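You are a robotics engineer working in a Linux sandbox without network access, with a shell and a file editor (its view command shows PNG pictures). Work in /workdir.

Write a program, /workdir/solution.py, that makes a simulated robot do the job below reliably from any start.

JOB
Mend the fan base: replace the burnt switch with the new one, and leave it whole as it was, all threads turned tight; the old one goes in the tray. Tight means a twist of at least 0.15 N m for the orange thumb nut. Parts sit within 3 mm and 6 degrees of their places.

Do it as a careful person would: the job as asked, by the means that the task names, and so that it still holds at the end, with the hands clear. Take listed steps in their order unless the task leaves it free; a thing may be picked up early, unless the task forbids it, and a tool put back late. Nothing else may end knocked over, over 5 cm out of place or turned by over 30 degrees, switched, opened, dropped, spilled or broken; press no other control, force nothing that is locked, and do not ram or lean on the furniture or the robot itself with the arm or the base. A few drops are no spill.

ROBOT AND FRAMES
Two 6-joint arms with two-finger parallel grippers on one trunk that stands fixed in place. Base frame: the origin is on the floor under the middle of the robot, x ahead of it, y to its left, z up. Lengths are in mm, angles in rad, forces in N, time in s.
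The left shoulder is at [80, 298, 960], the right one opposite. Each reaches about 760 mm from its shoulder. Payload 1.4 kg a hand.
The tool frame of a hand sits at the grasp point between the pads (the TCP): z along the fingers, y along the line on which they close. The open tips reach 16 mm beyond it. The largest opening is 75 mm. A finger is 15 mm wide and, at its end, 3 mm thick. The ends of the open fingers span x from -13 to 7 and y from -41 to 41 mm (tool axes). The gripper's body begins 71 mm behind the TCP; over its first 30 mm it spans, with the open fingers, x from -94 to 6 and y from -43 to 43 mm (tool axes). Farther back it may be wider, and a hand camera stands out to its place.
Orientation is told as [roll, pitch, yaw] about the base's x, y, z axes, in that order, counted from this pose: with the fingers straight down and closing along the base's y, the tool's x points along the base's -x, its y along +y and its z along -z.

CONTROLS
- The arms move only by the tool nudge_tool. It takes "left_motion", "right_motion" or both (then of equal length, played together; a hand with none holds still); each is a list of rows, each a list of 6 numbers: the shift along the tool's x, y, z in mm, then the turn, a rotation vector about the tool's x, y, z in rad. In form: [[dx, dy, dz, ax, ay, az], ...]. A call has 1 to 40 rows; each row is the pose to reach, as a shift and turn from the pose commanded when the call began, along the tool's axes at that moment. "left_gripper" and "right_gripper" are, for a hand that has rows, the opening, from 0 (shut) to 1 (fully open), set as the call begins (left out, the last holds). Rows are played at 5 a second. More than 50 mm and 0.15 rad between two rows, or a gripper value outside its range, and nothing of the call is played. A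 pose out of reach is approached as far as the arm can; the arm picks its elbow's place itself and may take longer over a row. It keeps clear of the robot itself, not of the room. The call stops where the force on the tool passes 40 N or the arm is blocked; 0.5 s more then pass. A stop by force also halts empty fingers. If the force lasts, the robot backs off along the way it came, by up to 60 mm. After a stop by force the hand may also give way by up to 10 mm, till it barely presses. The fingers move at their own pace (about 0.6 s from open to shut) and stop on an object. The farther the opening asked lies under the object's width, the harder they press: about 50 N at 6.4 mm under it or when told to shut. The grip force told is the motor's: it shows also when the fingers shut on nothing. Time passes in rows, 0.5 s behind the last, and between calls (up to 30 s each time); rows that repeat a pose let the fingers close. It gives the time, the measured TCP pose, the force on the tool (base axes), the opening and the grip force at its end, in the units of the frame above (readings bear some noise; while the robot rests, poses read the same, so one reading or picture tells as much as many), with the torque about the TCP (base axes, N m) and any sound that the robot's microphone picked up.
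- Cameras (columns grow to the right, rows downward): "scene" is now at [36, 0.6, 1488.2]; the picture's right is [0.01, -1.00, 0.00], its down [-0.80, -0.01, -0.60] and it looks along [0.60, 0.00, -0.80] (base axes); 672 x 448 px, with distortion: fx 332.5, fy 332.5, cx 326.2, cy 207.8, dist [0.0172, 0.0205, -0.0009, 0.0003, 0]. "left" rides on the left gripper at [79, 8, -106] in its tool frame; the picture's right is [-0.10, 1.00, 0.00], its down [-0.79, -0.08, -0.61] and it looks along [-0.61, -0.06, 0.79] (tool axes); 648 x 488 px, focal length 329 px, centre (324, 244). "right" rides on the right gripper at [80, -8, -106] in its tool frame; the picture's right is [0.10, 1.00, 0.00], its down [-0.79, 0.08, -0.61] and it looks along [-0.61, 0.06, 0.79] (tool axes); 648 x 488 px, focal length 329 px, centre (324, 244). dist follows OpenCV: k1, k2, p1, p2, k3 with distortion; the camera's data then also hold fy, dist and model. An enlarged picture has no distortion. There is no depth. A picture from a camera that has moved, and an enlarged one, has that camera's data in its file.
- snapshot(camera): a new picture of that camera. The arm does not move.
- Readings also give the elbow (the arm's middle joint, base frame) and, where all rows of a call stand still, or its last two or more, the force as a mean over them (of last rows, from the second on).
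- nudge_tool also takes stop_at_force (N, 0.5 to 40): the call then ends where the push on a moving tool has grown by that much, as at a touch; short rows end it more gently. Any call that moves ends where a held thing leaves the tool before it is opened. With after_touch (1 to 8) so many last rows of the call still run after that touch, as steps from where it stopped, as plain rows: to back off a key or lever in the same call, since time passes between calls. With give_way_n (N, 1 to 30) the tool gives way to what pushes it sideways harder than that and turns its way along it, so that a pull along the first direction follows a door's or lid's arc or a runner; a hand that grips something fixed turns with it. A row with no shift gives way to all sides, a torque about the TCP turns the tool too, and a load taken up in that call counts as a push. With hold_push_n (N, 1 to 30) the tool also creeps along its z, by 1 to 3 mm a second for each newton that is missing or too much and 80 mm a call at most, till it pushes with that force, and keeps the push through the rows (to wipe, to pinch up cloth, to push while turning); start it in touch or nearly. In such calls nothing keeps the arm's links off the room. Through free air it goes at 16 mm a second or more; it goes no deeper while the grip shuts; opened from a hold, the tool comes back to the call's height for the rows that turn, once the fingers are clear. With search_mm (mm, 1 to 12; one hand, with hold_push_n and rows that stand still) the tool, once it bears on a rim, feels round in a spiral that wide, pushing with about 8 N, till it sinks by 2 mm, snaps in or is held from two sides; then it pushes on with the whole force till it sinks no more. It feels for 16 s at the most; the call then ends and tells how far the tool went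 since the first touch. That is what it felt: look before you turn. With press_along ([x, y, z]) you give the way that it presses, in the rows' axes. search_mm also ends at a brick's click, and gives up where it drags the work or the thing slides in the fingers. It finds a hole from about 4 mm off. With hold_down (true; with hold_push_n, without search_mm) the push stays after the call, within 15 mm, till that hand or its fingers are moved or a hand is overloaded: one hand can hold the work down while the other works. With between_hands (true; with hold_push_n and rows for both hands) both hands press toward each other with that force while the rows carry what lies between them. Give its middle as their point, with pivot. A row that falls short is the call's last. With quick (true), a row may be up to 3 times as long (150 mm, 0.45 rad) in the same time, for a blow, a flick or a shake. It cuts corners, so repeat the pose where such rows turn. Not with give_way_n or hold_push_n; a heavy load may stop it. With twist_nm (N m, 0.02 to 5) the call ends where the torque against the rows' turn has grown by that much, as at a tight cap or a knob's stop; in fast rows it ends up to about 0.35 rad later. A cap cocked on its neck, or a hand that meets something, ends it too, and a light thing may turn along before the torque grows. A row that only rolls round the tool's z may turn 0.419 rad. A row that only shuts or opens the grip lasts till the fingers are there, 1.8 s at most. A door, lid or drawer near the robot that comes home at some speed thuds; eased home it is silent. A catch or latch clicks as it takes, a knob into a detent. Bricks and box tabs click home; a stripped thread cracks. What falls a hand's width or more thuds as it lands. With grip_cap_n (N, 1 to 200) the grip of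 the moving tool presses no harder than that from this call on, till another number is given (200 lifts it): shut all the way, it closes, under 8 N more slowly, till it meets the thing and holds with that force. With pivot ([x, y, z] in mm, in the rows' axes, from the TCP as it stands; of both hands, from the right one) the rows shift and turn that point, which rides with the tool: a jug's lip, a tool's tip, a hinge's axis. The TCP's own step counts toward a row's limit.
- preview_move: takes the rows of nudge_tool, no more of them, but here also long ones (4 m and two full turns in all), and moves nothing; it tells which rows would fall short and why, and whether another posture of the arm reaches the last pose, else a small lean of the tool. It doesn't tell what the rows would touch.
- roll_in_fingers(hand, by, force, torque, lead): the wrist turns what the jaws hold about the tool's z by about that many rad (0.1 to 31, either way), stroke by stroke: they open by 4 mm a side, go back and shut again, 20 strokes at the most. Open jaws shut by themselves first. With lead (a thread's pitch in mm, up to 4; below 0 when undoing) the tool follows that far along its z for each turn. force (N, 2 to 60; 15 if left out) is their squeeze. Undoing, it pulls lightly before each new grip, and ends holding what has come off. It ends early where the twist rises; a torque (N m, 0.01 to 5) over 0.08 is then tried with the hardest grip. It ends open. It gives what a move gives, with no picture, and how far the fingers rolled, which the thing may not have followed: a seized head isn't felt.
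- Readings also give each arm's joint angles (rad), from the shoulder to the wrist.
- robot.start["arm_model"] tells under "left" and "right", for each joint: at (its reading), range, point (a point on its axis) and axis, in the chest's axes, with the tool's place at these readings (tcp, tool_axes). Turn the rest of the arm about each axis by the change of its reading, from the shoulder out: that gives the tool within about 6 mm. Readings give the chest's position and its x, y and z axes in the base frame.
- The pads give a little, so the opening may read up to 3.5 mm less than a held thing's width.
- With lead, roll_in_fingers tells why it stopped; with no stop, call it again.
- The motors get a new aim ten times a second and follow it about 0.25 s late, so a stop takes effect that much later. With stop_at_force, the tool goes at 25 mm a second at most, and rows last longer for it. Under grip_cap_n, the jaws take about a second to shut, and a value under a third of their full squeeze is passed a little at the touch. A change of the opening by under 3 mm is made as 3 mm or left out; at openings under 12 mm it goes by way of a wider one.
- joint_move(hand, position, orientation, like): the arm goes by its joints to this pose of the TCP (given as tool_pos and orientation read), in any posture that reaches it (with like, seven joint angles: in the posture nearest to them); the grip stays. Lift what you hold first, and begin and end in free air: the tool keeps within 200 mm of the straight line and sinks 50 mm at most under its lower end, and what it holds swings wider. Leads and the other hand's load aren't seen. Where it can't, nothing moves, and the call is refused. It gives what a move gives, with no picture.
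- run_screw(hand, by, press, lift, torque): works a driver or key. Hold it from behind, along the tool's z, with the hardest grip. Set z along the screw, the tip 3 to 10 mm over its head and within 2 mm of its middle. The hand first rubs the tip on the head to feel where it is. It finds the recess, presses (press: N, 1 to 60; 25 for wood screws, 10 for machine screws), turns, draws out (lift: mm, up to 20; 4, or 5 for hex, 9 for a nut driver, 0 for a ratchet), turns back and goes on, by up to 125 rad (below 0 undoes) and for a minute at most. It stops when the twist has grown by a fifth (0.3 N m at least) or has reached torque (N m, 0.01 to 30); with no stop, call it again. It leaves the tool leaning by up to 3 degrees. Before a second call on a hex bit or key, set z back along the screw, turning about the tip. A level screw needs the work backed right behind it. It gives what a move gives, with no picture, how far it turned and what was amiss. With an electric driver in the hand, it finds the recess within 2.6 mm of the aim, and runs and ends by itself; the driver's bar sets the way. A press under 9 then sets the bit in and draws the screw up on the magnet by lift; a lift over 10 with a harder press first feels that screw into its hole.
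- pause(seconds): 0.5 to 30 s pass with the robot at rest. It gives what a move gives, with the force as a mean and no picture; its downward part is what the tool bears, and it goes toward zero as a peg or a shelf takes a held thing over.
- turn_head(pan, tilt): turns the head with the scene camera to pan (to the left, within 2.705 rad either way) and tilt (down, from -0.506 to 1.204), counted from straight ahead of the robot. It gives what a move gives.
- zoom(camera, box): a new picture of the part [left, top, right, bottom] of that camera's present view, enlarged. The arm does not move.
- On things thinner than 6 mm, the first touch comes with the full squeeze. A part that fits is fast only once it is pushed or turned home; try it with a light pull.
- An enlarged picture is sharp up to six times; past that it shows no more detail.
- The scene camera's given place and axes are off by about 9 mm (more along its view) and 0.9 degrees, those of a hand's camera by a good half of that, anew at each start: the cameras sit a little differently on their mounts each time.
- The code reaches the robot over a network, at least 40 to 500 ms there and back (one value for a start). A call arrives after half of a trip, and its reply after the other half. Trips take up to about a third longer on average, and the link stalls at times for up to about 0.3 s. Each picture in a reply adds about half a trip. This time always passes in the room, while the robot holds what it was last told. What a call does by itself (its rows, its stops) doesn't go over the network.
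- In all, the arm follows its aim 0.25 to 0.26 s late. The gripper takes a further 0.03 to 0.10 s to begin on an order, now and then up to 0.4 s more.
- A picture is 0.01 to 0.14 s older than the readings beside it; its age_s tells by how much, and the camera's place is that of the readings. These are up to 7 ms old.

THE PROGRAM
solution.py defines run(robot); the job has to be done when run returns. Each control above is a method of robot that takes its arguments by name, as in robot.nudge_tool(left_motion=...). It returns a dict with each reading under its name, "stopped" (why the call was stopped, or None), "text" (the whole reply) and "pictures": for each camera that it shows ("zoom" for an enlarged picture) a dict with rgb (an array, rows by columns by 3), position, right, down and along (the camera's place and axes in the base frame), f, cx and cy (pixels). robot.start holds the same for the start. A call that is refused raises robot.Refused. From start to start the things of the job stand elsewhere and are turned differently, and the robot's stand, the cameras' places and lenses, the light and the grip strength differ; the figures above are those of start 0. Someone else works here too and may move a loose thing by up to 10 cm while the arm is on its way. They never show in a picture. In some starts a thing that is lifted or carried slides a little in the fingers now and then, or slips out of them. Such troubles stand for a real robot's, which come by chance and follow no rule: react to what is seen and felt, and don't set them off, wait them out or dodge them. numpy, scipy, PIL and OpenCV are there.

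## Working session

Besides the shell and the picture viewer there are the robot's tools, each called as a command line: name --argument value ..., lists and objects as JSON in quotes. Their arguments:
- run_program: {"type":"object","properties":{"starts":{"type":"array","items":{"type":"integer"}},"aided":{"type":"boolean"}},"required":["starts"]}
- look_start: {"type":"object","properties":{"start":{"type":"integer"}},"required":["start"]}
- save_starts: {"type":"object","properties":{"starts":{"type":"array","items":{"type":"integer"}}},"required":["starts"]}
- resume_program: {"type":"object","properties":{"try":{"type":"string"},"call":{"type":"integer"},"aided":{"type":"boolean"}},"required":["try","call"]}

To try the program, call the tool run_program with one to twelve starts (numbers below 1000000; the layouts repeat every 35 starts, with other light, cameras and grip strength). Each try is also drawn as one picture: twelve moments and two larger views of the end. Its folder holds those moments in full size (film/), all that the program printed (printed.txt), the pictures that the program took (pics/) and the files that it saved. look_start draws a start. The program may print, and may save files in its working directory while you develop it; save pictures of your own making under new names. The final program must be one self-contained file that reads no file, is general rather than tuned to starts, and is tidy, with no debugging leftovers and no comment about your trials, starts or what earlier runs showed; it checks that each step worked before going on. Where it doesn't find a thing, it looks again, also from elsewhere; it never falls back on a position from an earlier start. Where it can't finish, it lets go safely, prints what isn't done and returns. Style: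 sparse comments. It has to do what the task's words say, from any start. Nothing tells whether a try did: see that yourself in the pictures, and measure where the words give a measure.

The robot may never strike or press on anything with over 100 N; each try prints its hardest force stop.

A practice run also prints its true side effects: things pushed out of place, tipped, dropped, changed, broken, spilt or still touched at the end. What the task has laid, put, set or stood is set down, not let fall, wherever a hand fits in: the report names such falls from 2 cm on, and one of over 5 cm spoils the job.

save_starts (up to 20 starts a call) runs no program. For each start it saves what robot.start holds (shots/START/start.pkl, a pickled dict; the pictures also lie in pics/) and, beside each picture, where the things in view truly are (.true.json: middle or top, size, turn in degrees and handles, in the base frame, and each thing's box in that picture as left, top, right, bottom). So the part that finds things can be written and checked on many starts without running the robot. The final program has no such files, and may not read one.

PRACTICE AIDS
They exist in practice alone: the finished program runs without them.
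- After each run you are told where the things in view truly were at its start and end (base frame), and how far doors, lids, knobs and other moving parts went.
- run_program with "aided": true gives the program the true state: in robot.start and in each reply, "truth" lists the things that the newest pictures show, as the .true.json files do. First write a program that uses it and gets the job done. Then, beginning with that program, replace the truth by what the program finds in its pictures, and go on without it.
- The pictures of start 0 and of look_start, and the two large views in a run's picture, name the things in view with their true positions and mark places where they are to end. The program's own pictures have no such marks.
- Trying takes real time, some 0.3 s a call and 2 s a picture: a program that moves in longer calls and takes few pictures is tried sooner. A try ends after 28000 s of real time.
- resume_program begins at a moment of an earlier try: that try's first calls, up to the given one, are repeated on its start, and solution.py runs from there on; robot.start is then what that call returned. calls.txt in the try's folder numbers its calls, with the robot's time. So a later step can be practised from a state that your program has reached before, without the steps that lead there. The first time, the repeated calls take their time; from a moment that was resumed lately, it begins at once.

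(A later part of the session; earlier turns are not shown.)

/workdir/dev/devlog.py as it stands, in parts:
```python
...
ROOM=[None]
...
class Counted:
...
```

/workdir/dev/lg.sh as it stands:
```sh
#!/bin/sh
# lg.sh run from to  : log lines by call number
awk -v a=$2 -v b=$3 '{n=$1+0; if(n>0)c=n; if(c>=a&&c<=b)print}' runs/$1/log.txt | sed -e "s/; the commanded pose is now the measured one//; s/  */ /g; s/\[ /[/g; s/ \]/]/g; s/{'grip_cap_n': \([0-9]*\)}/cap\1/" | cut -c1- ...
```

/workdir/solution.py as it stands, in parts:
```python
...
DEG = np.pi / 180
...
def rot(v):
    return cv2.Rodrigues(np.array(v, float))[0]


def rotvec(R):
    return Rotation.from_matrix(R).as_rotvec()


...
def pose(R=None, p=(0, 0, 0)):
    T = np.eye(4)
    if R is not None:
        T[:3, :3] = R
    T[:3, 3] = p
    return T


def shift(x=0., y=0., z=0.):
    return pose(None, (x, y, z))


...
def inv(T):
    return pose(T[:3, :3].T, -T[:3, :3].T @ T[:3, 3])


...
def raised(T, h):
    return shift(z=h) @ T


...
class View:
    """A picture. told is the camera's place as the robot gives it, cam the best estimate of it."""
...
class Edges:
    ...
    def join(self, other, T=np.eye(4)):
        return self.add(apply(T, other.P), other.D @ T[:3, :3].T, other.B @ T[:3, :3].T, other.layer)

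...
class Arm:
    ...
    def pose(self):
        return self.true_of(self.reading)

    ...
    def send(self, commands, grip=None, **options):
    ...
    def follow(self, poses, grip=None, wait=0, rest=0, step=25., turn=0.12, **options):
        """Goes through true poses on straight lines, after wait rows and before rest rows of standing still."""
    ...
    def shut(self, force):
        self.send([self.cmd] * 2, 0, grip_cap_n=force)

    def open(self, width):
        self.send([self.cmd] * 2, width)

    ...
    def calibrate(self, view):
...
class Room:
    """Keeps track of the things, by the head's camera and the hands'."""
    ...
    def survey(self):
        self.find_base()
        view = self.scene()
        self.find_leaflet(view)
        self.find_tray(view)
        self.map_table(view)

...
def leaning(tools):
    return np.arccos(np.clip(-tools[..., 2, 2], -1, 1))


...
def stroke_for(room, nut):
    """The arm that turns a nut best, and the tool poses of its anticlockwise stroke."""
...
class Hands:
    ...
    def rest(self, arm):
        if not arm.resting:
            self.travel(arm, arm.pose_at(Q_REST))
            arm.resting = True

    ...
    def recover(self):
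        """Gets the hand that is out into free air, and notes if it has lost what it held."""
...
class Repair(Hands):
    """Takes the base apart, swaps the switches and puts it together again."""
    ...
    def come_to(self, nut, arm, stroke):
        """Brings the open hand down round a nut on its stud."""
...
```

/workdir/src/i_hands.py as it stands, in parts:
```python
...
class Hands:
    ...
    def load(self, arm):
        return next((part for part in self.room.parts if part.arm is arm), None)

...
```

View /tmp/m.png

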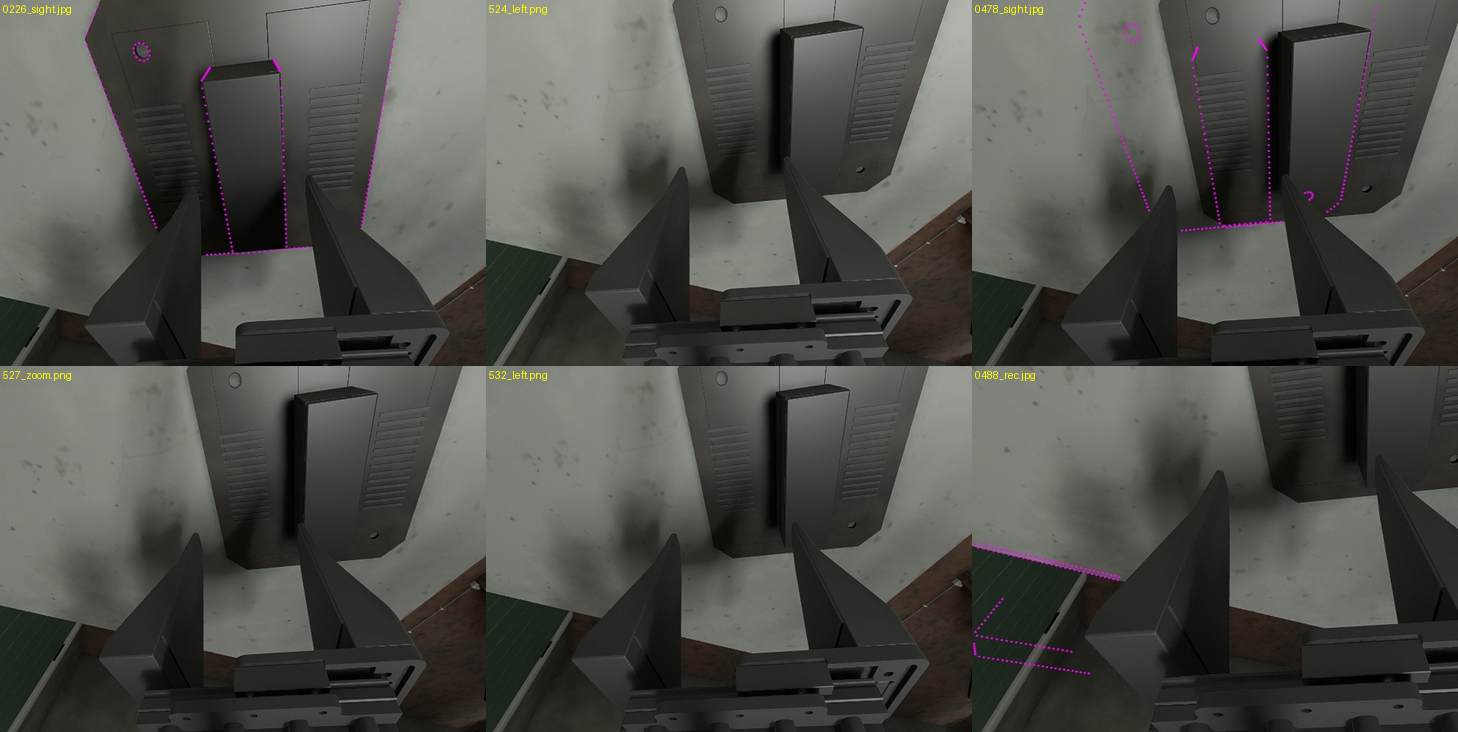

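```bash
cd /workdir && sh dev/lg.sh 018_start8 545 584 170; R=runs/018_start8; ls $R/ov | grep "^05[5-8]"
```

```text
 545 924 l n1 [-0.8 1.5 118.5] lag [-0.3 -0.5 -1.7] [-0.2 0. -0.1] F [2.6 -0.6 -0.6] M [-0.06 -0.02 -0.03] w 36.7 
 546 925 l n1 [-0.5 1.9 118.] lag [-0.8 -0.5 -0.2] [-0.1 0. -0.1] F [-1.5 0.7 -1.5] M [-0.05 -0.04 -0.08] w 36.7 
 547 926 l n1 [0.1 1.9 117.3] lag [-0.9 -0.7 1.1] [-0.2 0. -0.1] F [-3.8 0.8 -0.1] M [-0.1 -0.09 -0.07] w 36.7 
 548 926 l n1 [0.8 3.2 113.8] lag [-0.5 0.3 -0.4] [-0. 0.1 -0.] F [-3.5 -0.3 -1.4] M [-0.04 -0.02 -0.04] w 36.7 
 549 927 l n1 [1. 3.3 112.4] lag [-0.3 0.8 0.1] [-0.1 0.3 -0.1] F [-3.6 -0.2 -2.6] M [0. 0. -0.03] w 36.7 
 550 928 l n1 [0.2 2.6 110.3] lag [-1. 0.6 0.] [-0.1 0.3 -0.2] F [0.6 0.1 -0.2] M [-0.01 0.04 -0.04] w 36.7 
 551 929 l n1 [0.4 2.6 109.6] lag [-1.1 0.6 1.3] [-0.1 0.3 -0.2] F [-1.6 -0.1 -0.3] M [-0.01 0.04 -0.03] w 36.7 
 552 930 l n1 [0.5 2.5 107.3] lag [-1.2 0.6 1.] [0. 0.4 -0.2] F [-0.4 -0.1 0.5] M [-0.06 0.04 -0.02] w 36.7 
 553 931 l n1 [0.4 2.9 105.6] lag [-1.3 1.1 1.4] [0. 0.4 -0.2] F [-0.7 -0.8 -0.5] M [0. 0.03 -0.04] w 36.7 
 554 931 l n1 [0.8 2.7 104.2] lag [-1.1 1.1 2.] [-0.1 0.4 -0.2] F [-0.8 1.5 3.1] M [0.06 -0.25 -0.03] w 36.7 
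 555 932 l n1 [0.7 2.4 103.7] lag [-1.2 1. 3.5] [-0.1 0.4 -0.2] F [-0.3 0.4 8.3] M [0.3 -0.49 0.15] w 36.7 
 555 ENTER cover [-0.3 -0.1 79.] tilt 0.7 yaw 0.2 -0.982423885287858
 556 933 l n1 [0.3 1.3 103.1] lag [-1.7 -0.1 4.9] [-0.4 0.4 -0.4] F [-0.9 1.7 8.9] M [0.35 -0.55 0.19] w 36.7 
 557 934 l n1 [0.3 1.3 103.7] lag [-1.6 -0.1 1.4] [-0.4 0.3 -0.4] F [-4.7 1. 2.4] M [-0.03 -0.26 0.01] w 36.7 
 558 936 l n2 g59 [0.5 1.4 104.5] lag [-1.5 -0. 2.2] [-0.4 0.3 -0.5] F [-0.7 0.1 0.] M [0.03 0.04 0.04] w 58.7 
 559 938 l n8 [2.2 1.3 148.9] lag [0.6 0.8 -5.] [0.1 -0.3 -0.3] F [0.7 0.4 -1.7] M [0. -0.01 -0.03] w 58.7 
 560 sight fan base 0.93 191 change [-0.2 1.4 -2.4] [0.25 0.19 -0.03]
 561 sight cover 0.7 125 change [-2.6 0.3 -2.8] [0.09 -1.5 -0.05]
 561 likeness -0.03
 561 SEAT cover [0.7 -0.3 82.5] tilt 1.4 yaw 0.0
 561 PLAN cover from [0.7 -0.3 82.5] tilt 1.4 yaw 0.0 left width 37 59 roll 1 lean -10 cost 0.26 
 562 941 l n7 g59 [2.8 0.1 166.9] lag [1.5 -0.6 1.3] [-0.5 -0.6 -0.1] F [-4.3 1.1 -0.8] M [-0.02 0.03 0.] w 58.7 
 563 sight fan base 0.93 201 change [0.4 0.4 1.8] [-0.06 -0.19 0.1]
 564 sight cover 0.66 134 change [1.3 -2.7 -0.4] [1.08 0.67 -0.41]
 564 likeness -0.07
 565 sight fan base 0.93 201 change [-0.1 0. -0.] [-0.02 0. 0.01]
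 566 recognise cover 0 0 
 566 TROUBLE the cover is not where it was
 567 944 l n2 g69 [4. 0.5 168.6] lag [2.4 -0.6 1.2] [-0.5 -0.5 -0.1] F [-4.6 0.5 -0.8] M [0. 0.01 0.03] w 68.6 
 568 945 l n5 [6. 0.1 194.9] lag [2. -0.4 1.3] [-0.1 -0.7 -0.] F [-4.4 0.6 -0.6] M [-0.03 0. 0.] w 68.6 
 569 sight fan base 0.82 243 change [-0.3 -0.2 0.2] [-0.01 -0. 0.]
 570 recognise cover 0 0 
 571 953 l n31 [-269.9 347.4 290.4] lag [2.1 -0.8 -0.9] [-0. -0.7 0.2] F [-1.5 -1.2 -1.4] M [-0.01 -0.06 0.03] w 68.6 
 573 recognise cover 0.71 0.75 [-5.6 -1.4 87.3] tilt 0.0 yaw 0.0
 573 PLAN cover from [-5.6 -1.4 87.3] tilt 0.0 yaw 0.0 left width 37 59 roll 0 lean -10 cost 0.42 
 574 961 l n31 g59 [-3.3 0.6 169.9] lag [2.3 1. 0.] [0.2 -0.6 -0.5] F [-3.6 0.3 -0.4] M [0.01 -0.05 0.] w 59.4 
 575 sight fan base 0.93 103 change [0.4 0. -0.2] [0.03 -0.01 -0.02]
 576 sight cover 0.66 123 change [-5.7 -0.7 4.2] [0.08 -0.18 -0.04]
 576 likeness -0.01
 577 963 l n3 [-0.8 1.4 144.4] lag [-0.6 1.3 0.6] [0.5 -0. -0.4] F [-3.8 0.5 -1.2] M [0.04 0.01 0.02] w 59.4 
 578 964 l n1 [0.6 1.4 144.2] lag [0.3 2.3 0.8] [0.7 -0. -0.5] F [-2.5 0.2 1.] M [0.01 0.01 -0.04] w 59.4 
 579 965 l n1 [-0.8 0.3 141.4] lag [-0.4 2.2 -1.7] [0.6 0.3 -0.6] F [2.8 0.1 -0.1] M [-0.01 0.02 0.] w 59.4 
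 580 966 l n1 [1. -1.4 143.4] lag [0.9 0.6 -1.6] [0.6 0. -0.6] F [1. 0.3 0.] M [0.03 0.02 0.04] w 59.4 
 581 967 l n1 [-1.1 0.3 141.2] lag [-0.2 1.1 -4.2] [0.6 0.4 -0.6] F [4.8 -0.7 0.1] M [0.01 0.02 0.] w 59.4 
 582 sight fan base 0.83 135 change [-0.4 -1. -1.6] [0.05 0.19 -0.16]
 583 sight cover 0.63 119 change [-0.2 -0.3 0.8] [0.01 0.08 0.04]
 583 likeness 0.05
 583 PLAN cover from [0. -0.7 82.6] tilt 0.1 yaw 0.0 left width 37 59 roll 0 lean -10 cost 0.22 
 584 969 l n7 g59 [1.6 -0.4 162.] lag [1.6 -0.7 -3.3] [0.1 0. 0.] F [0.3 0. -0.4] M [0.02 0. 0.01] w 59.4 
0560_sight.jpg
0561_sight.jpg
0563_sight.jpg
0564_sight.jpg
0565_sight.jpg
0569_sight.jpg
0573_rec.jpg
0575_sight.jpg
0576_sight.jpg
0582_sight.jpg
0583_sight.jpg
0585_sight.jpg
0586_sight.jpg
0589_sight.jpg
```

```bash
cd /workdir && sh dev/lg.sh 018_start8 712 785 150
```

```text
 712 1070 l n2 [-58.1 64.4 111.5] lag [-0.4 1.5 -2.5] [0.4 0.4 -0.4] F [0. -0.9 -0.9] M [0.01 0.01 -0.02] w 25.0 
 713 1071 l n1 [-57.5 63.6 112.2] lag [0.2 0.8 -2.5] [0.2 0.3 -0.5] F [-0.2 0.6 -1.4] M [0. -0.02 0.] w 25.0 
 714 1072 l n1 [-58. 64.1 111.9] lag [0.4 0.8 -2.9] [0.1 0.3 -0.6] F [2.7 -1.2 0.3] M [0.02 0.01 -0.03] w 25.0 
 715 1073 l n1 [-58.9 65. 110.9] lag [-0.5 1.7 -1.9] [0.2 0.4 -0.5] F [2.4 -1.5 -0.3] M [0. -0.02 0.02] w 25.0 
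 716 1074 l n1 [-58.5 64.5 110.3] lag [-0.5 1.6 -0.5] [0.2 0.4 -0.5] F [0.3 1. -0.2] M [0.03 0.03 0.] w 25.0 
 717 1075 l n1 [-58.9 64.4 108.7] lag [-1. 1.6 -0.1] [0.2 0.4 -0.5] F [-1.4 0.1 -0.3] M [0.05 0.04 -0.03] w 25.0 
 718 1075 l n1 [-58.9 64.2 108.1] lag [-1.4 1.5 1.4] [0.2 0.4 -0.5] F [-1.5 -0.5 2.6] M [0.02 0.06 0.] w 25.0 
 719 1076 l n1 [-58.8 64.5 107.6] lag [-1.6 1.8 2.9] [0.2 0.5 -0.5] F [-3.9 0.7 7.3] M [0.04 0.04 0.] w 25.0 
 719 ENTER near thumb nut [-56.6 68.2 87.] tilt 0.2 yaw 28.0 6.994125109499464
 720 1081 l n22 [-55.9 72. 104.9] lag [-2.3 1.4 0.2] [0.4 1. 2.6] F [-3.6 1. 0.3] M [0.07 0.19 0.06] w 24.8 
 720 STARTED [-57.3 67.8 84.3] tilt 0.7 yaw -137.0
 721 1082 l n1 [-55.8 72.2 104.9] lag [-2.2 1.6 -0.1] [0.3 0.9 1.] F [-4.7 0.5 0.2] M [-0.05 -0.1 0.05] w 24.8 
 722 1088 l n24 g40 [-54.4 62.3 108.9] lag [2.8 0.1 0.8] [0. -0.2 -0.8] F [-1.9 -0.2 0.3] M [0.01 0. -0.01] w 39.8 
 723 1089 l n2 [-58.6 64. 105.4] lag [1. 1. -0.8] [0.2 0.4 -0.3] F [0.6 -0.8 0.6] M [0.03 0.02 -0.04] w 39.8 
 724 1095 l n23 g0 [-56.4 72.8 103.3] lag [-0.4 0.9 -2.4] [0.3 0.4 1.4] F [-4.7 -0.2 0.5] M [0.01 0.09 0.02] w 25.6 cap12 
 725 1096 l n1 [-56.9 72.9 104.3] lag [-0.9 1. -6.4] [0.3 0.4 0.5] F [-3.8 -0.8 -6.8] M [0.05 0. 0.] w 25.7 
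 726 1097 l n1 [-56.9 73. 105.7] lag [-0.9 1.1 -8.] [0.3 0.4 0.4] F [-2.9 -0.6 -5.9] M [0.01 -0.01 0.01] w 25.8 
 727 1098 l n1 [-56.7 73.2 107.9] lag [-0.8 1.3 -8.8] [0.4 0.5 0.4] F [-1.5 -0.5 -9.9] M [0. 0.01 0.02] w 25.7 
 728 1098 l n1 [-56.5 72.8 106.3] lag [-0.5 0.9 0.6] [0.3 0.3 0.4] F [2.5 0.2 4.6] M [0.06 0.08 0.01] w 25.6 
 728 FREE 5.066666666666668 False
 729 1104 l n24 g40 [-57.8 62.1 106.1] lag [1.8 -0.9 0.4] [-0.8 -0.3 -0.8] F [-2.6 1. 1.3] M [-0.04 -0.01 -0.01] w 39.5 
 730 1110 l n23 g0 [-56.3 72.4 104.1] lag [-0. -0.4 -0.6] [-0.1 1. 2.5] F [-2.3 -0.3 0.1] M [0.01 0.19 -0.02] w 24.8 cap12 
 731 1111 l n1 [-56.7 72.3 105.] lag [-0.4 -0.6 -4.8] [-0. 0.7 0.7] F [-5.1 -0.8 -7.1] M [-0.07 -0.05 0.06] w 24.8 
 732 1112 l n1 [-56.4 72.3 104.6] lag [-0.1 -0.6 -0.2] [-0. 0.7 0.7] F [0.7 0.3 0.2] M [-0.03 0.11 0.04] w 24.8 
 732 FREE 4.6000000000000005 False
 733 1118 l n24 g40 [-57.6 63.1 105.3] lag [2.2 -0.9 0.6] [-0.6 -0. -0.7] F [-3.2 0.5 1.] M [-0.01 0.01 -0.04] w 39.8 
 734 1124 l n23 g0 [-56.4 72.3 103.5] lag [0.3 -0.9 -0.4] [-0.2 0.6 2.3] F [-3.3 0.7 -0.2] M [-0.01 0.1 0.01] w 25.4 cap12 
 735 1125 l n1 [-57.3 72.5 104.5] lag [-0.6 -0.8 -4.4] [-0.1 0.4 0.6] F [-3.8 -0.7 -8.1] M [-0.05 -0.03 0.03] w 25.4 
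 736 1126 l n1 [-56.6 72.4 103.9] lag [0.1 -0.9 -0.] [-0.2 0.3 0.5] F [-0.2 -0.7 -0.4] M [-0.01 0.05 0.03] w 25.4 
 736 FREE 4.133333333333333 False
 737 1131 l n24 g40 [-57.3 62.8 104.8] lag [2.9 -1.6 0.9] [-0.6 -0.6 -0.7] F [-0.7 0.3 1.5] M [-0.05 -0.04 -0.02] w 39.5 
 738 1137 l n23 g0 [-56.6 72.7 101.7] lag [0.6 -1.1 -1.5] [-0.2 0.4 2.1] F [-2.4 -0.5 1.2] M [0. 0.07 0.03] w 25.0 cap12 
 739 1138 l n1 [-57.2 72.8 102.9] lag [0. -1.1 -5.3] [-0.2 0.2 0.5] F [-3.3 -1.9 -6.4] M [0.04 0.03 0.04] w 25.0 
 740 1139 l n1 [-57.1 73.2 104.7] lag [0.1 -0.7 -6.5] [-0. 0.2 0.4] F [-1.6 -2.2 -5.3] M [0.03 0. 0.01] w 25.0 
 741 1140 l n1 [-56.8 73.2 106.7] lag [0.4 -0.7 -7.5] [-0. 0.3 0.4] F [-1.7 -1.8 -9.3] M [0. 0.02 -0.01] w 25.1 
 742 1141 l n1 [-56.7 73.2 104.8] lag [0.5 -0.7 1.6] [-0.2 0. 0.3] F [3. 0.3 7.6] M [0.02 0.08 0.] w 25.0 
 742 FREE 3.6666666666666656 False
 743 1146 l n24 g40 [-58.6 63.3 103.4] lag [2.1 -1.7 0.3] [-0.5 -0.4 -0.9] F [-2.2 1.1 -0.9] M [0. 0.04 -0.03] w 39.8 
 744 1152 l n23 g0 [-56.5 72.4 102.1] lag [0.5 -1.6 -0.8] [-0.3 0.4 2.3] F [-2.8 -0.5 -0.6] M [0.03 0.15 0.02] w 25.4 cap12 
 745 1158 l n24 g40 [-58.4 63.9 103.2] lag [2.2 -1.3 0.4] [-0.6 -0.3 -0.8] F [-2.1 0.6 -0.1] M [-0.04 -0.04 -0.02] w 39.4 
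 746 1164 l n23 g0 [-56.4 72.5 101.8] lag [0.5 -1.4 -0.7] [-0.5 0.6 2.3] F [-1.6 -1.3 -0.2] M [0.06 0.19 0.03] w 24.8 cap12 
 747 1170 l n24 g40 [-58.7 63.1 102.5] lag [1.7 -2. -0.] [-0.5 -0.1 -0.7] F [-1.9 1.3 0.4] M [-0.01 -0.02 -0.01] w 39.8 
 748 1176 l n23 g0 [-56.3 73.1 101.5] lag [0.3 -1.2 -0.8] [-0.4 0.6 2.2] F [-3.8 -0.6 0.4] M [0.01 0.07 0.03] w 25.6 cap12 
 749 1182 l n24 g40 [-58.2 64.2 102.] lag [2. -1.3 -0.3] [-0.7 -0.2 -0.7] F [-2.1 0.6 -0.1] M [-0.03 0.01 -0.04] w 39.6 
 750 1188 l n23 g0 [-56.5 72.5 100.9] lag [0.2 -1.5 -1.2] [-0.3 0.6 2.4] F [-2.6 -0.1 0.6] M [0. 0.15 0.] w 25.0 cap12 
 751 1194 l n24 g40 [-57.9 63.6 102.2] lag [2.4 -1.6 0.2] [-0.6 -0.6 -0.7] F [-0.2 0.1 1.6] M [-0.06 0. -0.01] w 39.8 
 752 1200 l n23 g0 [-56.6 72.8 99.7] lag [0.3 -1.3 -1.8] [-0.3 0.4 2.2] F [-2.8 -0.4 -0.2] M [0. 0.16 0.04] w 25.4 cap12 
 753 1206 l n24 g40 [-58.7 63.5 102.] lag [1.8 -1.8 0.5] [-0.5 -0.1 -0.7] F [-2.3 1.1 -0.1] M [-0.04 -0.01 -0.01] w 39.4 
 754 1212 l n23 g0 [-56.7 72.7 100.1] lag [-0.1 -1.6 -0.6] [-0.5 0.5 2.4] F [-1.6 0.2 -1.1] M [-0.03 0.21 0.04] w 25.0 cap12 
 755 1217 l n24 g40 [-58. 63.8 101.7] lag [2.3 -1.7 1.1] [-0.6 -0.5 -0.7] F [-0.8 -0.3 1.2] M [0. -0.01 -0.04] w 39.8 
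 756 1224 l n23 g0 [-56.4 72.6 98.7] lag [0.4 -1.6 -1.1] [-0.4 0.4 2.2] F [-3. -0.8 -1.1] M [0.07 0.12 0.04] w 25.6 cap12 
 757 1229 l n24 g40 [-59.1 63.9 99.9] lag [1.3 -1.5 0.1] [-0.6 -0.2 -0.7] F [-2.5 1.2 0.5] M [-0.01 0.01 -0.03] w 39.6 
 758 1235 l n23 g0 [-56.4 72.6 98.7] lag [-0.1 -1.5 -1.2] [-0.3 0.5 2.5] F [-2.8 -0.9 0.4] M [-0.04 0.07 0.08] w 25.0 cap12 
 759 1241 l n24 g40 [-58.2 63.5 99.3] lag [1.7 -1.8 -0.6] [-0.6 -0. -0.3] F [-1. 0.4 0.5] M [0.01 -0.02 0.] w 39.8 
 760 1247 l n23 g0 [-56.7 71.2 100.3] lag [-0.3 -3.1 -0.1] [-1. 0.7 2.6] F [-3.1 -1.2 -0.4] M [-0.04 0.07 0.06] w 25.6 cap12 
 761 1253 l n24 g40 [-57.7 63.9 100.4] lag [2.3 -1.6 0.] [-0.6 -0.2 -0.7] F [-1.9 0.4 0.2] M [-0.02 0. -0.07] w 39.4 
 762 1259 l n23 g0 [-56.5 72.4 99.9] lag [0.2 -1.8 -0.3] [-0.4 0.4 2.6] F [-2.9 0.1 0.6] M [-0.05 0.03 0.05] w 25.4 cap12 
 763 1265 l n24 g40 [-58.5 63.5 100.1] lag [1.8 -1.9 -0.1] [-0.4 -0.5 -0.9] F [-1.8 0.9 0.8] M [-0.02 0.01 -0.02] w 39.4 
 764 1271 l n23 g0 [-58.9 55.1 104.] lag [-2.3 -19.1 4.] [-5.4 1.3 9.7] F [2.3 -1.1 1.1] M [-0.01 0. -0.05] w 0.0 cap12 {'stopped': 'stopped in row 23
 764 TROUBLE the left arm: stopped in row 23 (left hand): the held thing left the tool
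 765 1273 l n2 g30 [-58.3 57. 103.3] lag [0.6 2. -0.7] [0.6 0.2 0.7] F [-1.7 0.1 -0.1] M [-0.05 0.04 -0.02] w 30.0 
 766 1274 l n5 [-56.2 58.9 125.1] lag [2.2 1.9 -3.2] [0.6 -0.2 0.6] F [0.7 -0.3 -1.1] M [-0.01 0.01 -0.02] w 30.0 
 767 1277 l n10 g40 [-55.6 74.5 121.5] lag [-0.9 1.9 1.3] [0.7 0.4 1.4] F [0.1 -0.3 1.2] M [0.03 0.06 0.02] w 40.0 
 768 sight fan base 0.92 261 change [1. -0.6 3.] [-0.42 -0.66 -0.09]
 769 1282 l n23 [-55.2 66. 120.6] lag [3. 2.3 0.5] [0.3 -0.2 0.2] F [-1.2 -0.8 0.3] M [-0.05 0.01 -0.01] w 40.0 
 770 sight fan base 0.76 73 change [-0.2 0.7 -1.2] [0.04 0.16 0.15]
 771 1284 l n2 [-58.7 67. 100.8] lag [-0.4 3.2 0.6] [0.7 0.7 0.7] F [1.2 0.3 0.1] M [0. 0.04 0.01] w 40.0 
 772 1285 l n1 [-59.4 66.5 98.7] lag [-1.4 5.3 -1.] [1.4 1. 1.2] F [1.3 0. 2.7] M [0. -0.05 0.] w 39.8 
 773 1286 l n1 [-59.4 66.5 98.7] lag [-2.3 7.5 -2.1] [2. 0.9 1.6] F [1.1 0. 1.8] M [0.02 -0.01 0.02] w 39.8 
 774 1286 l n1 [-57.1 63.5 99.5] lag [-0.9 6.7 -2.4] [1.8 0.4 1.7] F [-0.5 0.8 -0.5] M [0.03 0.01 -0.03] w 40.0 
 775 1287 l n1 [-56.8 62.8 99.8] lag [0.3 5.9 -2.6] [1.5 0.3 1.6] F [1.1 -1.4 -1.1] M [0.05 0.01 0.07] w 40.0 
 776 1294 l n23 g0 [-57.5 63.9 103.] lag [-4.1 -1.9 0.5] [-0.7 1.3 2.3] F [-1.3 -2.9 -0.5] M [0. 0.01 0.11] w 23.6 cap12 
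 777 1300 l n24 g40 [-53.4 60.6 103.] lag [3.6 3.7 0.6] [1.4 -0.2 0.6] F [-1.7 0.6 0.] M [0.01 -0.05 -0.01] w 39.5 
 778 1301 l n2 [-59.5 62.8 98.9] lag [0.5 4. -1.9] [1.6 0.7 0.9] F [2.3 -0.4 -0.3] M [0.05 0.08 -0.01] w 39.5 
 779 1302 l n1 [-59.4 64. 99.2] lag [-0.4 4.4 -2.6] [1.3 0.7 0.4] F [0.7 0.1 -1.2] M [0.03 0.02 -0.04] w 39.5 
 780 1308 l n23 g0 [-56.2 69.3 101.8] lag [-0.8 0.9 0.1] [0.2 1.1 3.7] F [-4.1 -1.1 -0.9] M [-0.01 0.02 0.12] w 25.7 cap12 
 781 1313 l n24 g40 [-55.8 61.9 101.8] lag [3.2 2.3 0.1] [0.5 -0.1 0.4] F [-3. 1.3 1.2] M [-0.01 0. -0.01] w 39.6 
 782 1314 l n2 [-58.5 63.1 99.8] lag [2. 2.4 -0.9] [0.7 0.2 0.9] F [1.2 1. 0.5] M [0. 0. -0.02] w 39.6 
 783 1316 l n5 [-59. 62.7 121.9] lag [1.5 2. -3.8] [0.6 0.4 0.8] F [0.7 0.8 -2.1] M [-0.05 0. -0.03] w 39.6 
 784 sight fan base 0.79 79 change [-0.5 0.4 -1.4] [0.12 0.19 0.03]
CHECKPOINT 10 call 784
===== 10 put_on ['far thumb nut']
 784 PLAN far thumb nut from [-25.2 -309.5 -0.5] tilt 0.0 yaw -15.0 right width 25.5 39.5 roll 0 lean 10 cost 5.17 stops
 785 1326 l n28 [-277.6 343.8 293.9] lag [-4.3 -2.8 3.9] [1.8 -0.1 1.6] F [-1.2 -1.1 -1.2] M [0. -0.01 -0.01] w 39.6 
```

```bash
cd /workdir && cat > dev/exp3.py <<'EOF'
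def run(robot):
    robot=Counted(robot)
    R=ROOM[0]=Room(robot); J=Repair(R)
    for arm in R.arms: arm.calibrate(View(robot.start['pictures'][arm.hand]))
    for arm in sorted(R.arms,key=lambda a:a.pose[2,3]): J.rest(arm)
    R.survey()
    for nut,force in zip(R.nuts,(25,60)):
      try:
        arm,stroke=stroke_for(R,nut)
        k=max(len(stroke)-5,1)
        J.come_to(nut,arm,stroke[k:])
        arm.shut(force)
        base=arm.cmd; r0=arm.reading
        c=(arm.reading@inv(arm.pose)@nut.home)[:3,3]; ax=(arm.reading@inv(arm.pose)@nut.home)[:3,2]
        def at(a): return shift(*c)@pose(rot(ax*a*DEG))@shift(*-c)@base
        out=[]
        def go(a):
            arm.send([at(a)]*2)
            got=np.degrees(rotvec(arm.reading[:3,:3]@r0[:3,:3].T))@ax
            out.append(f"{a:.0f}:{got:.1f}/{arm.torque[2]:.2f}"+(f"[{arm.heard}]" if arm.heard else '')); arm.heard=''
        for a in np.arange(1,13,1.): go(a)
        for a in np.arange(15,28,4.): go(a)
        print(nut.name,arm.hand,'lean',round(np.degrees(leaning(stroke[0]))),'sweep',8*len(stroke),'w',arm.width,'\n ccw',' '.join(out)); out.clear()
        for a in np.r_[np.arange(24,3,-4.),np.arange(2,-20,-2.),np.arange(-20,-8*k,-4.)]:
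            go(a)
            if abs(arm.torque[2])>1.5: break
        print(' cw',' '.join(out),'w',arm.width); out.clear()
        a0=a
        for a in np.arange(a0+2,a0+24,2.): go(a)
        print(' back',' '.join(out)); out.clear()
        arm.open(40); arm.follow([raised(arm.pose,30)],rest=1)
      except Trouble as e:
        print('trouble',e,' '.join(out)); J.recover()
EOF
cat src/*.py dev/devlog.py dev/exp3.py > solution.py
```

```text
(no output)
```

run_program --starts '[8,2,9]' --aided true

```text
start 8: the program ran to its end; ended at 182 s after 154 calls; force stops 0; side effects: none; picture: runs/022_start8/film.png
truly, at the start (base frame, mm): black base cover middle [530.0, 150.0, 838.0], turned -90.0 degrees; new switch middle [336.0, 164.0, 748.0], turned 180.0 degrees; orange thumb nut middle [474.0, 218.0, 828.0], turned -90.0 degrees; orange thumb nut middle [586.0, 82.0, 828.0], turned -90.0 degrees; scrap top [606.0, -67.0, 744.0], turned -54.0 degrees; switch block middle [420.0, -90.0, 745.0], turned -90.0 degrees; tray middle [606.0, -67.0, 754.0], turned -54.0 degrees
truly, at the end (base frame, mm): black base cover middle [530.0, 150.0, 838.0], turned -90.0 degrees; new switch middle [336.0, 164.0, 748.0], turned 180.0 degrees; orange thumb nut middle [474.0, 218.0, 828.0], turned -100.0 degrees; orange thumb nut middle [586.0, 82.0, 828.0], turned -114.0 degrees; scrap top [606.0, -67.0, 744.0], turned -54.0 degrees; tray middle [606.0, -67.0, 754.0], turned -54.0 degrees; leaflet middle [825.0, 46.0, 873.0], turned -81.0 degrees; switch block middle [420.0, -90.0, 745.0], turned -90.0 degrees; bulb housing middle [510.0, -698.0, 781.0], turned -65.0 degrees; bulb housing middle [510.0, -780.0, 781.0], turned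 -105.0 degrees
near thumb nut left lean 25 sweep 184 w 24.6 
 ccw 1:0.1/-0.04 2:0.4/-0.18 3:1.2/-0.20 4:2.3/-0.19 5:3.3/-0.21 6:4.4/-0.16 7:5.4/-0.14 8:6.4/-0.14 9:7.7/-0.12 10:8.5/-0.14 11:9.3/-0.10 12:10.8/-0.07 15:13.5/-0.21 19:17.0/-0.19 23:21.1/-0.11 27:25.2/-0.14
 cw 24:24.4/0.12 20:21.3/0.18 16:17.6/0.18 12:13.6/0.27 8:9.9/0.38 4:6.4/0.44 2:4.5/0.44 0:1.9/0.32 -2:-0.1/0.32 -4:-2.2/0.30 -6:-4.1/0.34 -8:-6.3/0.25 -10:-8.3/0.22 -12:-10.5/0.21 -14:-12.8/0.18 -16:-14.7/0.12 -18:-16.8/0.18 -20:-18.6/0.16 -24:-21.6/0.39 -28:-25.2/0.42 -32:-29.8/0.32 -36:-33.8/0.26 -40:-38.2/0.26 -44:-42.7/0.19 -48:-46.7/0.13 -52:-50.2/0.23 -56:-53.6/0.40 -60:-56.9/0.47 -64:-61.9/0.31 -68:-65.8/0.29 -72:-70.1/0.26 -76:-74.5/0.21 -80:-78.6/0.17 -84:-82.2/0.31 -88:-85.3/0.43 -92:-89.7/0.36 -96:-94.1/0.32 -100:-98.1/0.29 -104:-102.2/0.20 -108:-106.9/0.17 -112:-111.1/0.07 -116:-114.3/0.25 -120:-117.5/0.40 -124:-122.1/0.32 -128:-126.0/0.31 -132:-130.2/0.20 -136:-134.4/0.21 -140:-138.7/0.15 w 25.0
 back -138:-138.7/-0.04 -136:-138.0/-0.27 -134:-136.4/-0.27 -132:-134.1/-0.27 -130:-131.9/-0.24 -128:-129.7/-0.20 -126:-127.7/-0.23 -124:-125.6/-0.17 -122:-123.5/-0.17 -120:-121.5/-0.13 -118:-119.4/-0.22
far thumb nut left lean 30 sweep 80 w 24.4 
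 ccw 1:0.1/-0.11 2:0.3/-0.16 3:1.0/-0.12 4:2.2/-0.15 5:3.0/-0.16 6:4.4/-0.17 7:5.2/-0.15 8:6.1/-0.17 9:7.5/-0.18 10:8.1/-0.18 11:9.2/-0.19 12:10.2/-0.11 15:13.0/-0.10 19:17.2/-0.09 23:21.4/-0.09 27:25.2/-0.08
 cw 24:24.8/0.03 20:21.0/0.09 16:16.4/0.12 12:12.9/0.12 8:8.9/0.20 4:5.3/0.25 2:3.3/0.28 0:1.2/0.30 -2:-0.5/0.34 -4:-2.4/0.41 -6:-4.1/0.32 -8:-5.9/0.45 -10:-7.8/0.49 -12:-9.6/0.53 -14:-11.2/0.54 -16:-13.2/0.57 -18:-15.0/0.58 -20:-16.6/0.65 -24:-20.4/0.76 -28:-23.7/0.79 -32:-27.9/0.76 -36:-32.6/0.69 w 25.0
 back -34:-32.7/0.24 -32:-32.7/-0.01 -30:-32.3/-0.29 -28:-31.1/-0.38 -26:-29.0/-0.37 -24:-26.5/-0.28 -22:-24.7/-0.24 -20:-23.2/-0.40 -18:-21.8/-0.49 -16:-20.3/-0.65 -14:-18.7/-0.75

start 2: the program ran to its end; ended at 223 s after 156 calls; force stops 0; side effects: none; picture: runs/022_start2/film.png
truly, at the start (base frame, mm): black base cover middle [480.0, 150.0, 838.0], turned -90.0 degrees; new switch middle [346.0, -177.0, 748.0], turned -168.0 degrees; orange thumb nut middle [424.0, 218.0, 828.0], turned -90.0 degrees; orange thumb nut middle [536.0, 82.0, 828.0], turned -90.0 degrees; scrap top [506.0, -118.0, 744.0], turned -169.0 degrees; switch block middle [370.0, -90.0, 745.0], turned -90.0 degrees; tray middle [506.0, -118.0, 754.0], turned -169.0 degrees
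truly, at the end (base frame, mm): black base cover middle [480.0, 150.0, 838.0], turned -90.0 degrees; new switch middle [346.0, -177.0, 748.0], turned -168.0 degrees; orange thumb nut middle [424.0, 218.0, 828.0], turned -101.0 degrees; orange thumb nut middle [536.0, 82.0, 828.0], turned -112.0 degrees; scrap top [506.0, -118.0, 744.0], turned -169.0 degrees; tray middle [506.0, -118.0, 754.0], turned -169.0 degrees; switch block middle [370.0, -90.0, 745.0], turned -90.0 degrees; leaflet middle [760.0, 252.0, 873.0], turned -95.0 degrees; bulb housing middle [460.0, -698.0, 781.0], turned -65.0 degrees; bulb housing middle [460.0, -780.0, 781.0], turned -105.0 degrees; housing board middle [460.0, -780.0, 751.0], turned -90.0 degrees
near thumb nut left lean 25 sweep 192 w 24.6 
 ccw 1:-0.0/0.03 2:0.4/-0.14 3:1.1/-0.12 4:2.3/-0.08 5:3.6/-0.08 6:4.1/-0.20 7:5.0/-0.23 8:5.8/-0.19 9:6.9/-0.22 10:7.9/-0.23 11:9.2/-0.14 12:9.7/-0.17 15:13.2/-0.16 19:17.2/-0.09 23:21.1/-0.11 27:25.4/-0.09
 cw 24:24.8/0.06 20:20.6/0.10 16:16.8/0.14 12:13.2/0.20 8:9.3/0.23 4:5.7/0.30 2:3.7/0.33 0:1.8/0.35 -2:0.1/0.42 -4:-1.8/0.42 -6:-3.9/0.40 -8:-5.3/0.50 -10:-8.1/0.28 -12:-10.3/0.32 -14:-12.5/0.29 -16:-14.2/0.28 -18:-16.4/0.27 -20:-18.5/0.22 -24:-22.8/0.20 -28:-26.9/0.12 -32:-30.0/0.36 -36:-33.1/0.43 -40:-37.3/0.38 -44:-42.0/0.33 -48:-46.2/0.25 -52:-50.4/0.22 -56:-54.7/0.17 -60:-58.9/0.14 -64:-62.2/0.30 -68:-65.2/0.48 -72:-69.8/0.32 -76:-74.1/0.31 -80:-78.5/0.24 -84:-82.7/0.17 -88:-86.6/0.17 -92:-90.5/0.22 -96:-93.8/0.40 -100:-97.9/0.39 -104:-102.0/0.36 -108:-106.4/0.28 -112:-110.3/0.24 -116:-114.7/0.18 -120:-119.2/0.08 -124:-122.6/0.30 -128:-126.3/0.34 -132:-130.2/0.32 -136:-134.6/0.31 -140:-138.3/0.26 -144:-142.8/0.21 -148:-146.9/0.17 w 25.0
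 back -146:-147.2/-0.10 -144:-146.6/-0.28 -142:-144.5/-0.29 -140:-142.4/-0.29 -138:-140.3/-0.27 -136:-138.1/-0.23 -134:-135.9/-0.21 -132:-133.9/-0.17 -130:-131.8/-0.18 -128:-129.6/-0.16 -126:-127.4/-0.15
far thumb nut left lean 15 sweep 80 w 24.3 
 ccw 1:0.1/0.02 2:0.4/-0.16 3:0.7/-0.23 4:1.5/-0.27 5:2.7/-0.23 6:3.7/-0.22 7:4.6/-0.22 8:5.9/-0.23 9:7.0/-0.17 10:8.1/-0.20 11:9.2/-0.18 12:10.0/-0.18 15:13.4/-0.15 19:17.4/-0.12 23:21.7/-0.07 27:25.4/-0.01
 cw 24:24.5/0.10 20:20.8/0.10 16:16.8/0.11 12:13.2/0.15 8:9.5/0.22 4:5.6/0.24 2:3.6/0.29 0:1.9/0.28 -2:0.0/0.36 -4:-1.7/0.36 -6:-3.5/0.44 -8:-5.2/0.45 -10:-7.1/0.51 -12:-8.8/0.53 -14:-10.9/0.56 -16:-12.5/0.61 -18:-14.1/0.62 -20:-15.9/0.65 -24:-19.6/0.74 -28:-23.0/0.79 -32:-27.7/0.67 -36:-32.5/0.63 w 25.0
 back -34:-32.7/0.21 -32:-32.6/0.04 -30:-32.3/-0.24 -28:-31.6/-0.46 -26:-29.1/-0.40 -24:-26.9/-0.40 -22:-24.8/-0.33 -20:-22.6/-0.27 -18:-21.1/-0.39 -16:-19.4/-0.41 -14:-18.2/-0.55

start 9: the program ran to its end; ended at 202 s after 151 calls; force stops 0; side effects: none; picture: runs/022_start9/film.png
truly, at the start (base frame, mm): black base cover middle [480.0, 200.0, 838.0], turned -90.0 degrees; new switch middle [339.0, 192.0, 748.0], turned 132.0 degrees; orange thumb nut middle [424.0, 268.0, 828.0], turned -90.0 degrees; orange thumb nut middle [536.0, 132.0, 828.0], turned -90.0 degrees; scrap top [570.0, -100.0, 744.0], turned -90.0 degrees; tray middle [570.0, -100.0, 754.0], turned -90.0 degrees; switch block middle [370.0, -40.0, 745.0], turned -90.0 degrees
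truly, at the end (base frame, mm): black base cover middle [480.0, 200.0, 838.0], turned -90.0 degrees; new switch middle [339.0, 192.0, 748.0], turned 132.0 degrees; orange thumb nut middle [424.0, 268.0, 828.0], turned -100.0 degrees; orange thumb nut middle [536.0, 132.0, 828.0], turned -116.0 degrees; scrap top [570.0, -100.0, 744.0], turned -90.0 degrees; leaflet middle [783.0, 113.0, 873.0], turned -88.0 degrees; tray middle [570.0, -100.0, 754.0], turned -90.0 degrees; switch block middle [370.0, -40.0, 745.0], turned -90.0 degrees; bulb housing middle [460.0, -648.0, 781.0], turned -65.0 degrees; bulb housing middle [460.0, -730.0, 781.0], turned -105.0 degrees; housing board middle [460.0, -730.0, 751.0], turned -90.0 degrees; bulb housing middle [460.0, -812.0, 781.0], turned -50.0 degrees
near thumb nut left lean 25 sweep 176 w 24.8 
 ccw 1:0.1/0.01 2:0.2/-0.16 3:0.9/-0.26 4:1.8/-0.21 5:2.8/-0.20 6:3.9/-0.18 7:5.1/-0.17 8:5.9/-0.17 9:7.3/-0.12 10:8.4/-0.11 11:9.3/-0.10 12:10.5/-0.07 15:12.6/-0.23 19:16.7/-0.18 23:20.8/-0.15 27:25.0/-0.11
 cw 24:24.5/0.17 20:20.6/0.15 16:17.0/0.23 12:13.6/0.28 8:9.8/0.35 4:5.9/0.42 2:4.5/0.43 0:2.2/0.36 -2:-0.2/0.27 -4:-2.4/0.30 -6:-4.6/0.32 -8:-6.5/0.28 -10:-8.7/0.21 -12:-10.5/0.24 -14:-12.8/0.23 -16:-15.1/0.20 -18:-17.0/0.14 -20:-19.6/0.13 -24:-22.2/0.28 -28:-25.5/0.43 -32:-29.5/0.37 -36:-34.2/0.30 -40:-38.3/0.29 -44:-42.7/0.27 -48:-46.9/0.16 -52:-51.4/0.09 -56:-54.2/0.29 -60:-57.5/0.45 -64:-62.1/0.37 -68:-66.5/0.28 -72:-70.5/0.26 -76:-74.9/0.21 -80:-79.2/0.19 -84:-83.2/0.19 -88:-86.2/0.33 -92:-89.8/0.48 -96:-94.5/0.30 -100:-98.5/0.28 -104:-102.8/0.26 -108:-107.1/0.18 -112:-111.6/0.09 -116:-114.7/0.33 -120:-117.9/0.44 -124:-122.3/0.36 -128:-126.4/0.30 -132:-130.7/0.24 w 25.2
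 back -130:-130.9/-0.06 -128:-130.2/-0.24 -126:-128.1/-0.23 -124:-126.2/-0.17 -122:-123.9/-0.20 -120:-122.0/-0.13 -118:-119.9/-0.12 -116:-118.5/-0.27 -114:-116.8/-0.31 -112:-114.9/-0.36 -110:-113.4/-0.40
far thumb nut left lean 15 sweep 80 w 24.0 
 ccw 1:-0.0/-0.02 2:0.2/-0.18 3:0.5/-0.25 4:1.6/-0.28 5:2.3/-0.26 6:3.6/-0.28 7:4.6/-0.23 8:5.8/-0.21 9:6.9/-0.20 10:8.0/-0.20 11:8.9/-0.15 12:10.3/-0.17 15:13.0/-0.14 19:17.1/-0.08 23:21.5/-0.12 27:25.3/-0.08
 cw 24:24.3/0.06 20:20.8/0.07 16:16.7/0.12 12:13.2/0.16 8:9.2/0.20 4:5.4/0.21 2:3.8/0.27 0:1.8/0.28 -2:0.1/0.33 -4:-1.9/0.36 -6:-3.6/0.38 -8:-5.2/0.41 -10:-7.1/0.50 -12:-8.8/0.53 -14:-10.7/0.54 -16:-12.5/0.57 -18:-14.2/0.59 -20:-15.9/0.70 -24:-19.5/0.78 -28:-23.2/0.77 -32:-26.7/0.86 -36:-31.3/0.78 w 24.8
 back -34:-31.7/0.35 -32:-31.6/0.12 -30:-31.4/-0.08 -28:-30.8/-0.36 -26:-28.9/-0.29 -24:-26.7/-0.28 -22:-25.2/-0.41 -20:-23.9/-0.51 -18:-22.6/-0.63 -16:-21.2/-0.74 -14:-19.7/-0.81
```

```bash
cd /workdir && grep -n "=====\|TROUBLE\|PLAN\|recognise" runs/018_start5/log.txt | cut -c1-170; sh dev/lg.sh 018_start10 782 796 150; python - <<'EOF'
import json,glob
for k in range(35):
    tr={}
    for f in glob.glob(f'shots/{k}/pics/*.true.json'):
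        d=json.load(open(f)); d=d if isinstance(d,list) else d.get('things',d)
        for t in d: tr[t['name']]=t
    c=tr['black base cover']; s=tr.get('new switch')
    print(k,[round(x) for x in c['centre'][:2]],round(c['yaw']),s and ([round(x) for x in s['centre']],round(s['yaw'])),end=' | ')
EOF
```

```text
1:===== 0 get_ready []
8:   9 recognise new switch 0.54 0.65 [ -43.8 -250.4    3.9] tilt 90.1 yaw -102.0
13:  14 recognise new switch 0.69 0.83 [ -44.9 -251.4    8.3] tilt 90.7 yaw -104.1
15:===== 1 take_off ['near thumb nut']
103:===== 2 take_off ['far thumb nut']
180:===== 3 set_aside ['cover']
181: 167 PLAN cover from [ 0.  0. 80.] tilt 0.0 yaw 0.0 right width 37 59 roll 0 lean 40 cost 4.17 
215:===== 4 set_aside ['battery with carrier']
216: 195 PLAN battery with carrier from [ 0.  0. 63.] tilt 0.0 yaw 0.0 right width 24 46 roll 0 lean 0 cost 2.18 
254:===== 5 discard ['burnt switch']
255: 227 PLAN burnt switch from [ 0. -4. 39.] tilt 0.0 yaw -90.0 right width 16.0 30.0 roll 0 lean 5 cost 0.24 
289:===== 6 put_back ['new switch']
290: 255 TROUBLE no hand can take the new switch to its place
293: 257 TROUBLE no hand can take the new switch to its place
296: 259 TROUBLE no hand can take the new switch to its place
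299: 261 TROUBLE no hand can take the new switch to its place
 782 1300 l n1 [49.9 -67.6 107.6] lag [-4.4 3.2 -0.9] [0.3 1. -0.3] F [3.5 -3. 1.3] M [0.14 0.12 -0.01] w 25.0 
 783 1301 l n1 [49.7 -67.6 107.2] lag [-5. 3.4 0.8] [0.4 0.9 -0.3] F [3.5 -1.4 3.3] M [0.12 0.11 -0.03] w 25.0 
 784 1302 l n1 [49.8 -67.8 106.2] lag [-5.3 3.5 1.8] [0.4 0.9 -0.3] F [-2.2 0.7 1.] M [0.03 0. -0.01] w 24.8 
 785 1302 l n1 [49.6 -67.7 105.8] lag [-6. 3.8 3.3] [0.4 1. -0.3] F [-6.7 2.7 1.6] M [-0.08 -0.06 0.05] w 24.8 
 786 1303 l n1 [49.5 -67.8 105.5] lag [-6.6 3.9 5.] [0.5 1.1 -0.3] F [-4.1 2. 3.6] M [-0.02 0.02 -0.02] w 24.8 
 787 1304 l n1 [49.8 -67.4 104.8] lag [-6.8 4.5 6.3] [0.6 1.1 -0.2] F [-7.4 4.7 5.7] M [-0.03 0.03 -0.03] w 24.8 
 787 ENTER far thumb nut [55. -67.1 85.8] tilt 0.5 yaw 152.0 5.78164581527551
 788 1306 l n9 [54.5 -62.8 104.8] lag [-5. 4.2 6.6] [-0. 1.1 2.6] F [-6.4 2.9 4.5] M [0.02 0.12 0.07] w 24.8 
 788 STARTED [57.1 -67.3 85.8] tilt 0.3 yaw 90.8
 789 1307 l n1 [54.5 -63.2 105.6] lag [-5. 3.8 5.3] [-0.1 0.9 0.9] F [-5.5 3.6 1.2] M [-0.07 0.13 0.09] w 24.8 
 790 1310 l n11 g40 [57.5 -72.4 112.] lag [1.1 0.1 5.3] [-0.4 -0.4 -1.] F [-4. 4.4 -1.] M [-0.02 -0.04 -0.04] w 39.8 
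 790 TROUBLE the fingers caught on something by the far thumb nut
 791 1311 l n2 g50 [57.2 -71.7 112.] lag [0.9 0.8 5.2] [-0.3 -0.2 -0.7] F [-4.4 2.8 -0.5] M [-0.05 0.01 -0.04] w 49.8 
 792 1313 l n6 [66.6 -75.9 146.2] lag [3.2 -0.4 8.4] [-0.9 -1.3 0.] F [-2.4 1.8 -0.4] M [-0.02 -0.02 -0.02] w 49.8 
 793 1318 l n18 g40 [50.2 -58.7 121.1] lag [-2.6 4.3 1.2] [0.5 0.7 0.7] F [-3.5 1.7 -0.3] M [0.01 0.04 0.] w 39.8 
 794 sight fan base 0.73 66 change [-1. -0.1 -1.] [0.26 0.33 -0.19]
 795 1320 l n10 [50.1 -69.1 124.1] lag [-0.1 -0.4 4.7] [-0.5 -0.4 -1.1] F [-3.5 0.8 -0.4] M [-0.03 -0.01 -0.02] w 39.8 
 796 sight fan base 0.76 103 change [1.6 1.7 1.2] [-0.21 -0.16 0.17]
0 [530, 150] -90 ([526, -195, 748], 176) | 1 [480, 150] -90 ([337, 51, 748], 20) | 2 [480, 150] -90 ([346, -177, 748], -168) | 3 [480, 200] -90 ([398, 57, 752], 0) | 4 [380, 150] -90 ([375, -29, 748], 51) | 5 [410, -127] -135 ([193, -272, 748], -147) | 6 [530, 150] -90 ([444, 3, 753], 110) | 7 [480, 150] -90 None | 8 [530, 150] -90 ([336, 164, 748], 180) | 9 [480, 200] -90 ([339, 192, 748], 132) | 10 [530, 100] -90 ([340, 9, 748], 88) | 11 [445, -163] -135 ([225, -146, 748], -124) | 12 [480, 200] -90 ([459, -181, 748], 168) | 13 [530, 150] -90 ([371, -264, 748], -132) | 14 [530, 150] -90 ([373, 180, 748], 17) | 15 [380, 100] -90 ([212, 95, 748], 142) | 16 [375, -163] -135 ([258, -300, 748], 135) | 17 [430, 100] -90 ([311, -256, 753], -3) | 18 [480, 50] -90 ([571, -133, 748], -83) | 19 [410, -127] -135 ([251, -222, 748], -177) | 20 [480, 50] -90 ([305, -169, 748], -37) | 21 [530, 250] -90 ([481, -10, 748], 121) | 22 [430, 100] -90 ([282, 53, 748], 133) | 23 [445, -163] -135 ([211, -136, 748], 171) | 24 [380, 150] -90 ([229, 36, 748], 1) | 25 [530, 200] -90 ([375, 158, 748], 130) | 26 [410, -127] -135 ([242, -56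, 748], -172) | 27 [480, 250] -90 ([413, -135, 748], -104) | 28 [480, 200] -90 ([430, 24, 748], -48) | 29 [430, 100] -90 ([520, -93, 748], -46) | 30 [430, 100] -90 ([512, -92, 748], -77) | 31 [530, 150] -90 ([383, 37, 748], -60) | 32 [530, 200] -90 ([349, 164, 748], 152) | 33 [430, 150] -90 ([260, -185, 748], 7) | 34 [530, 200] -90 ([379, 212, 748], 151) | 
```

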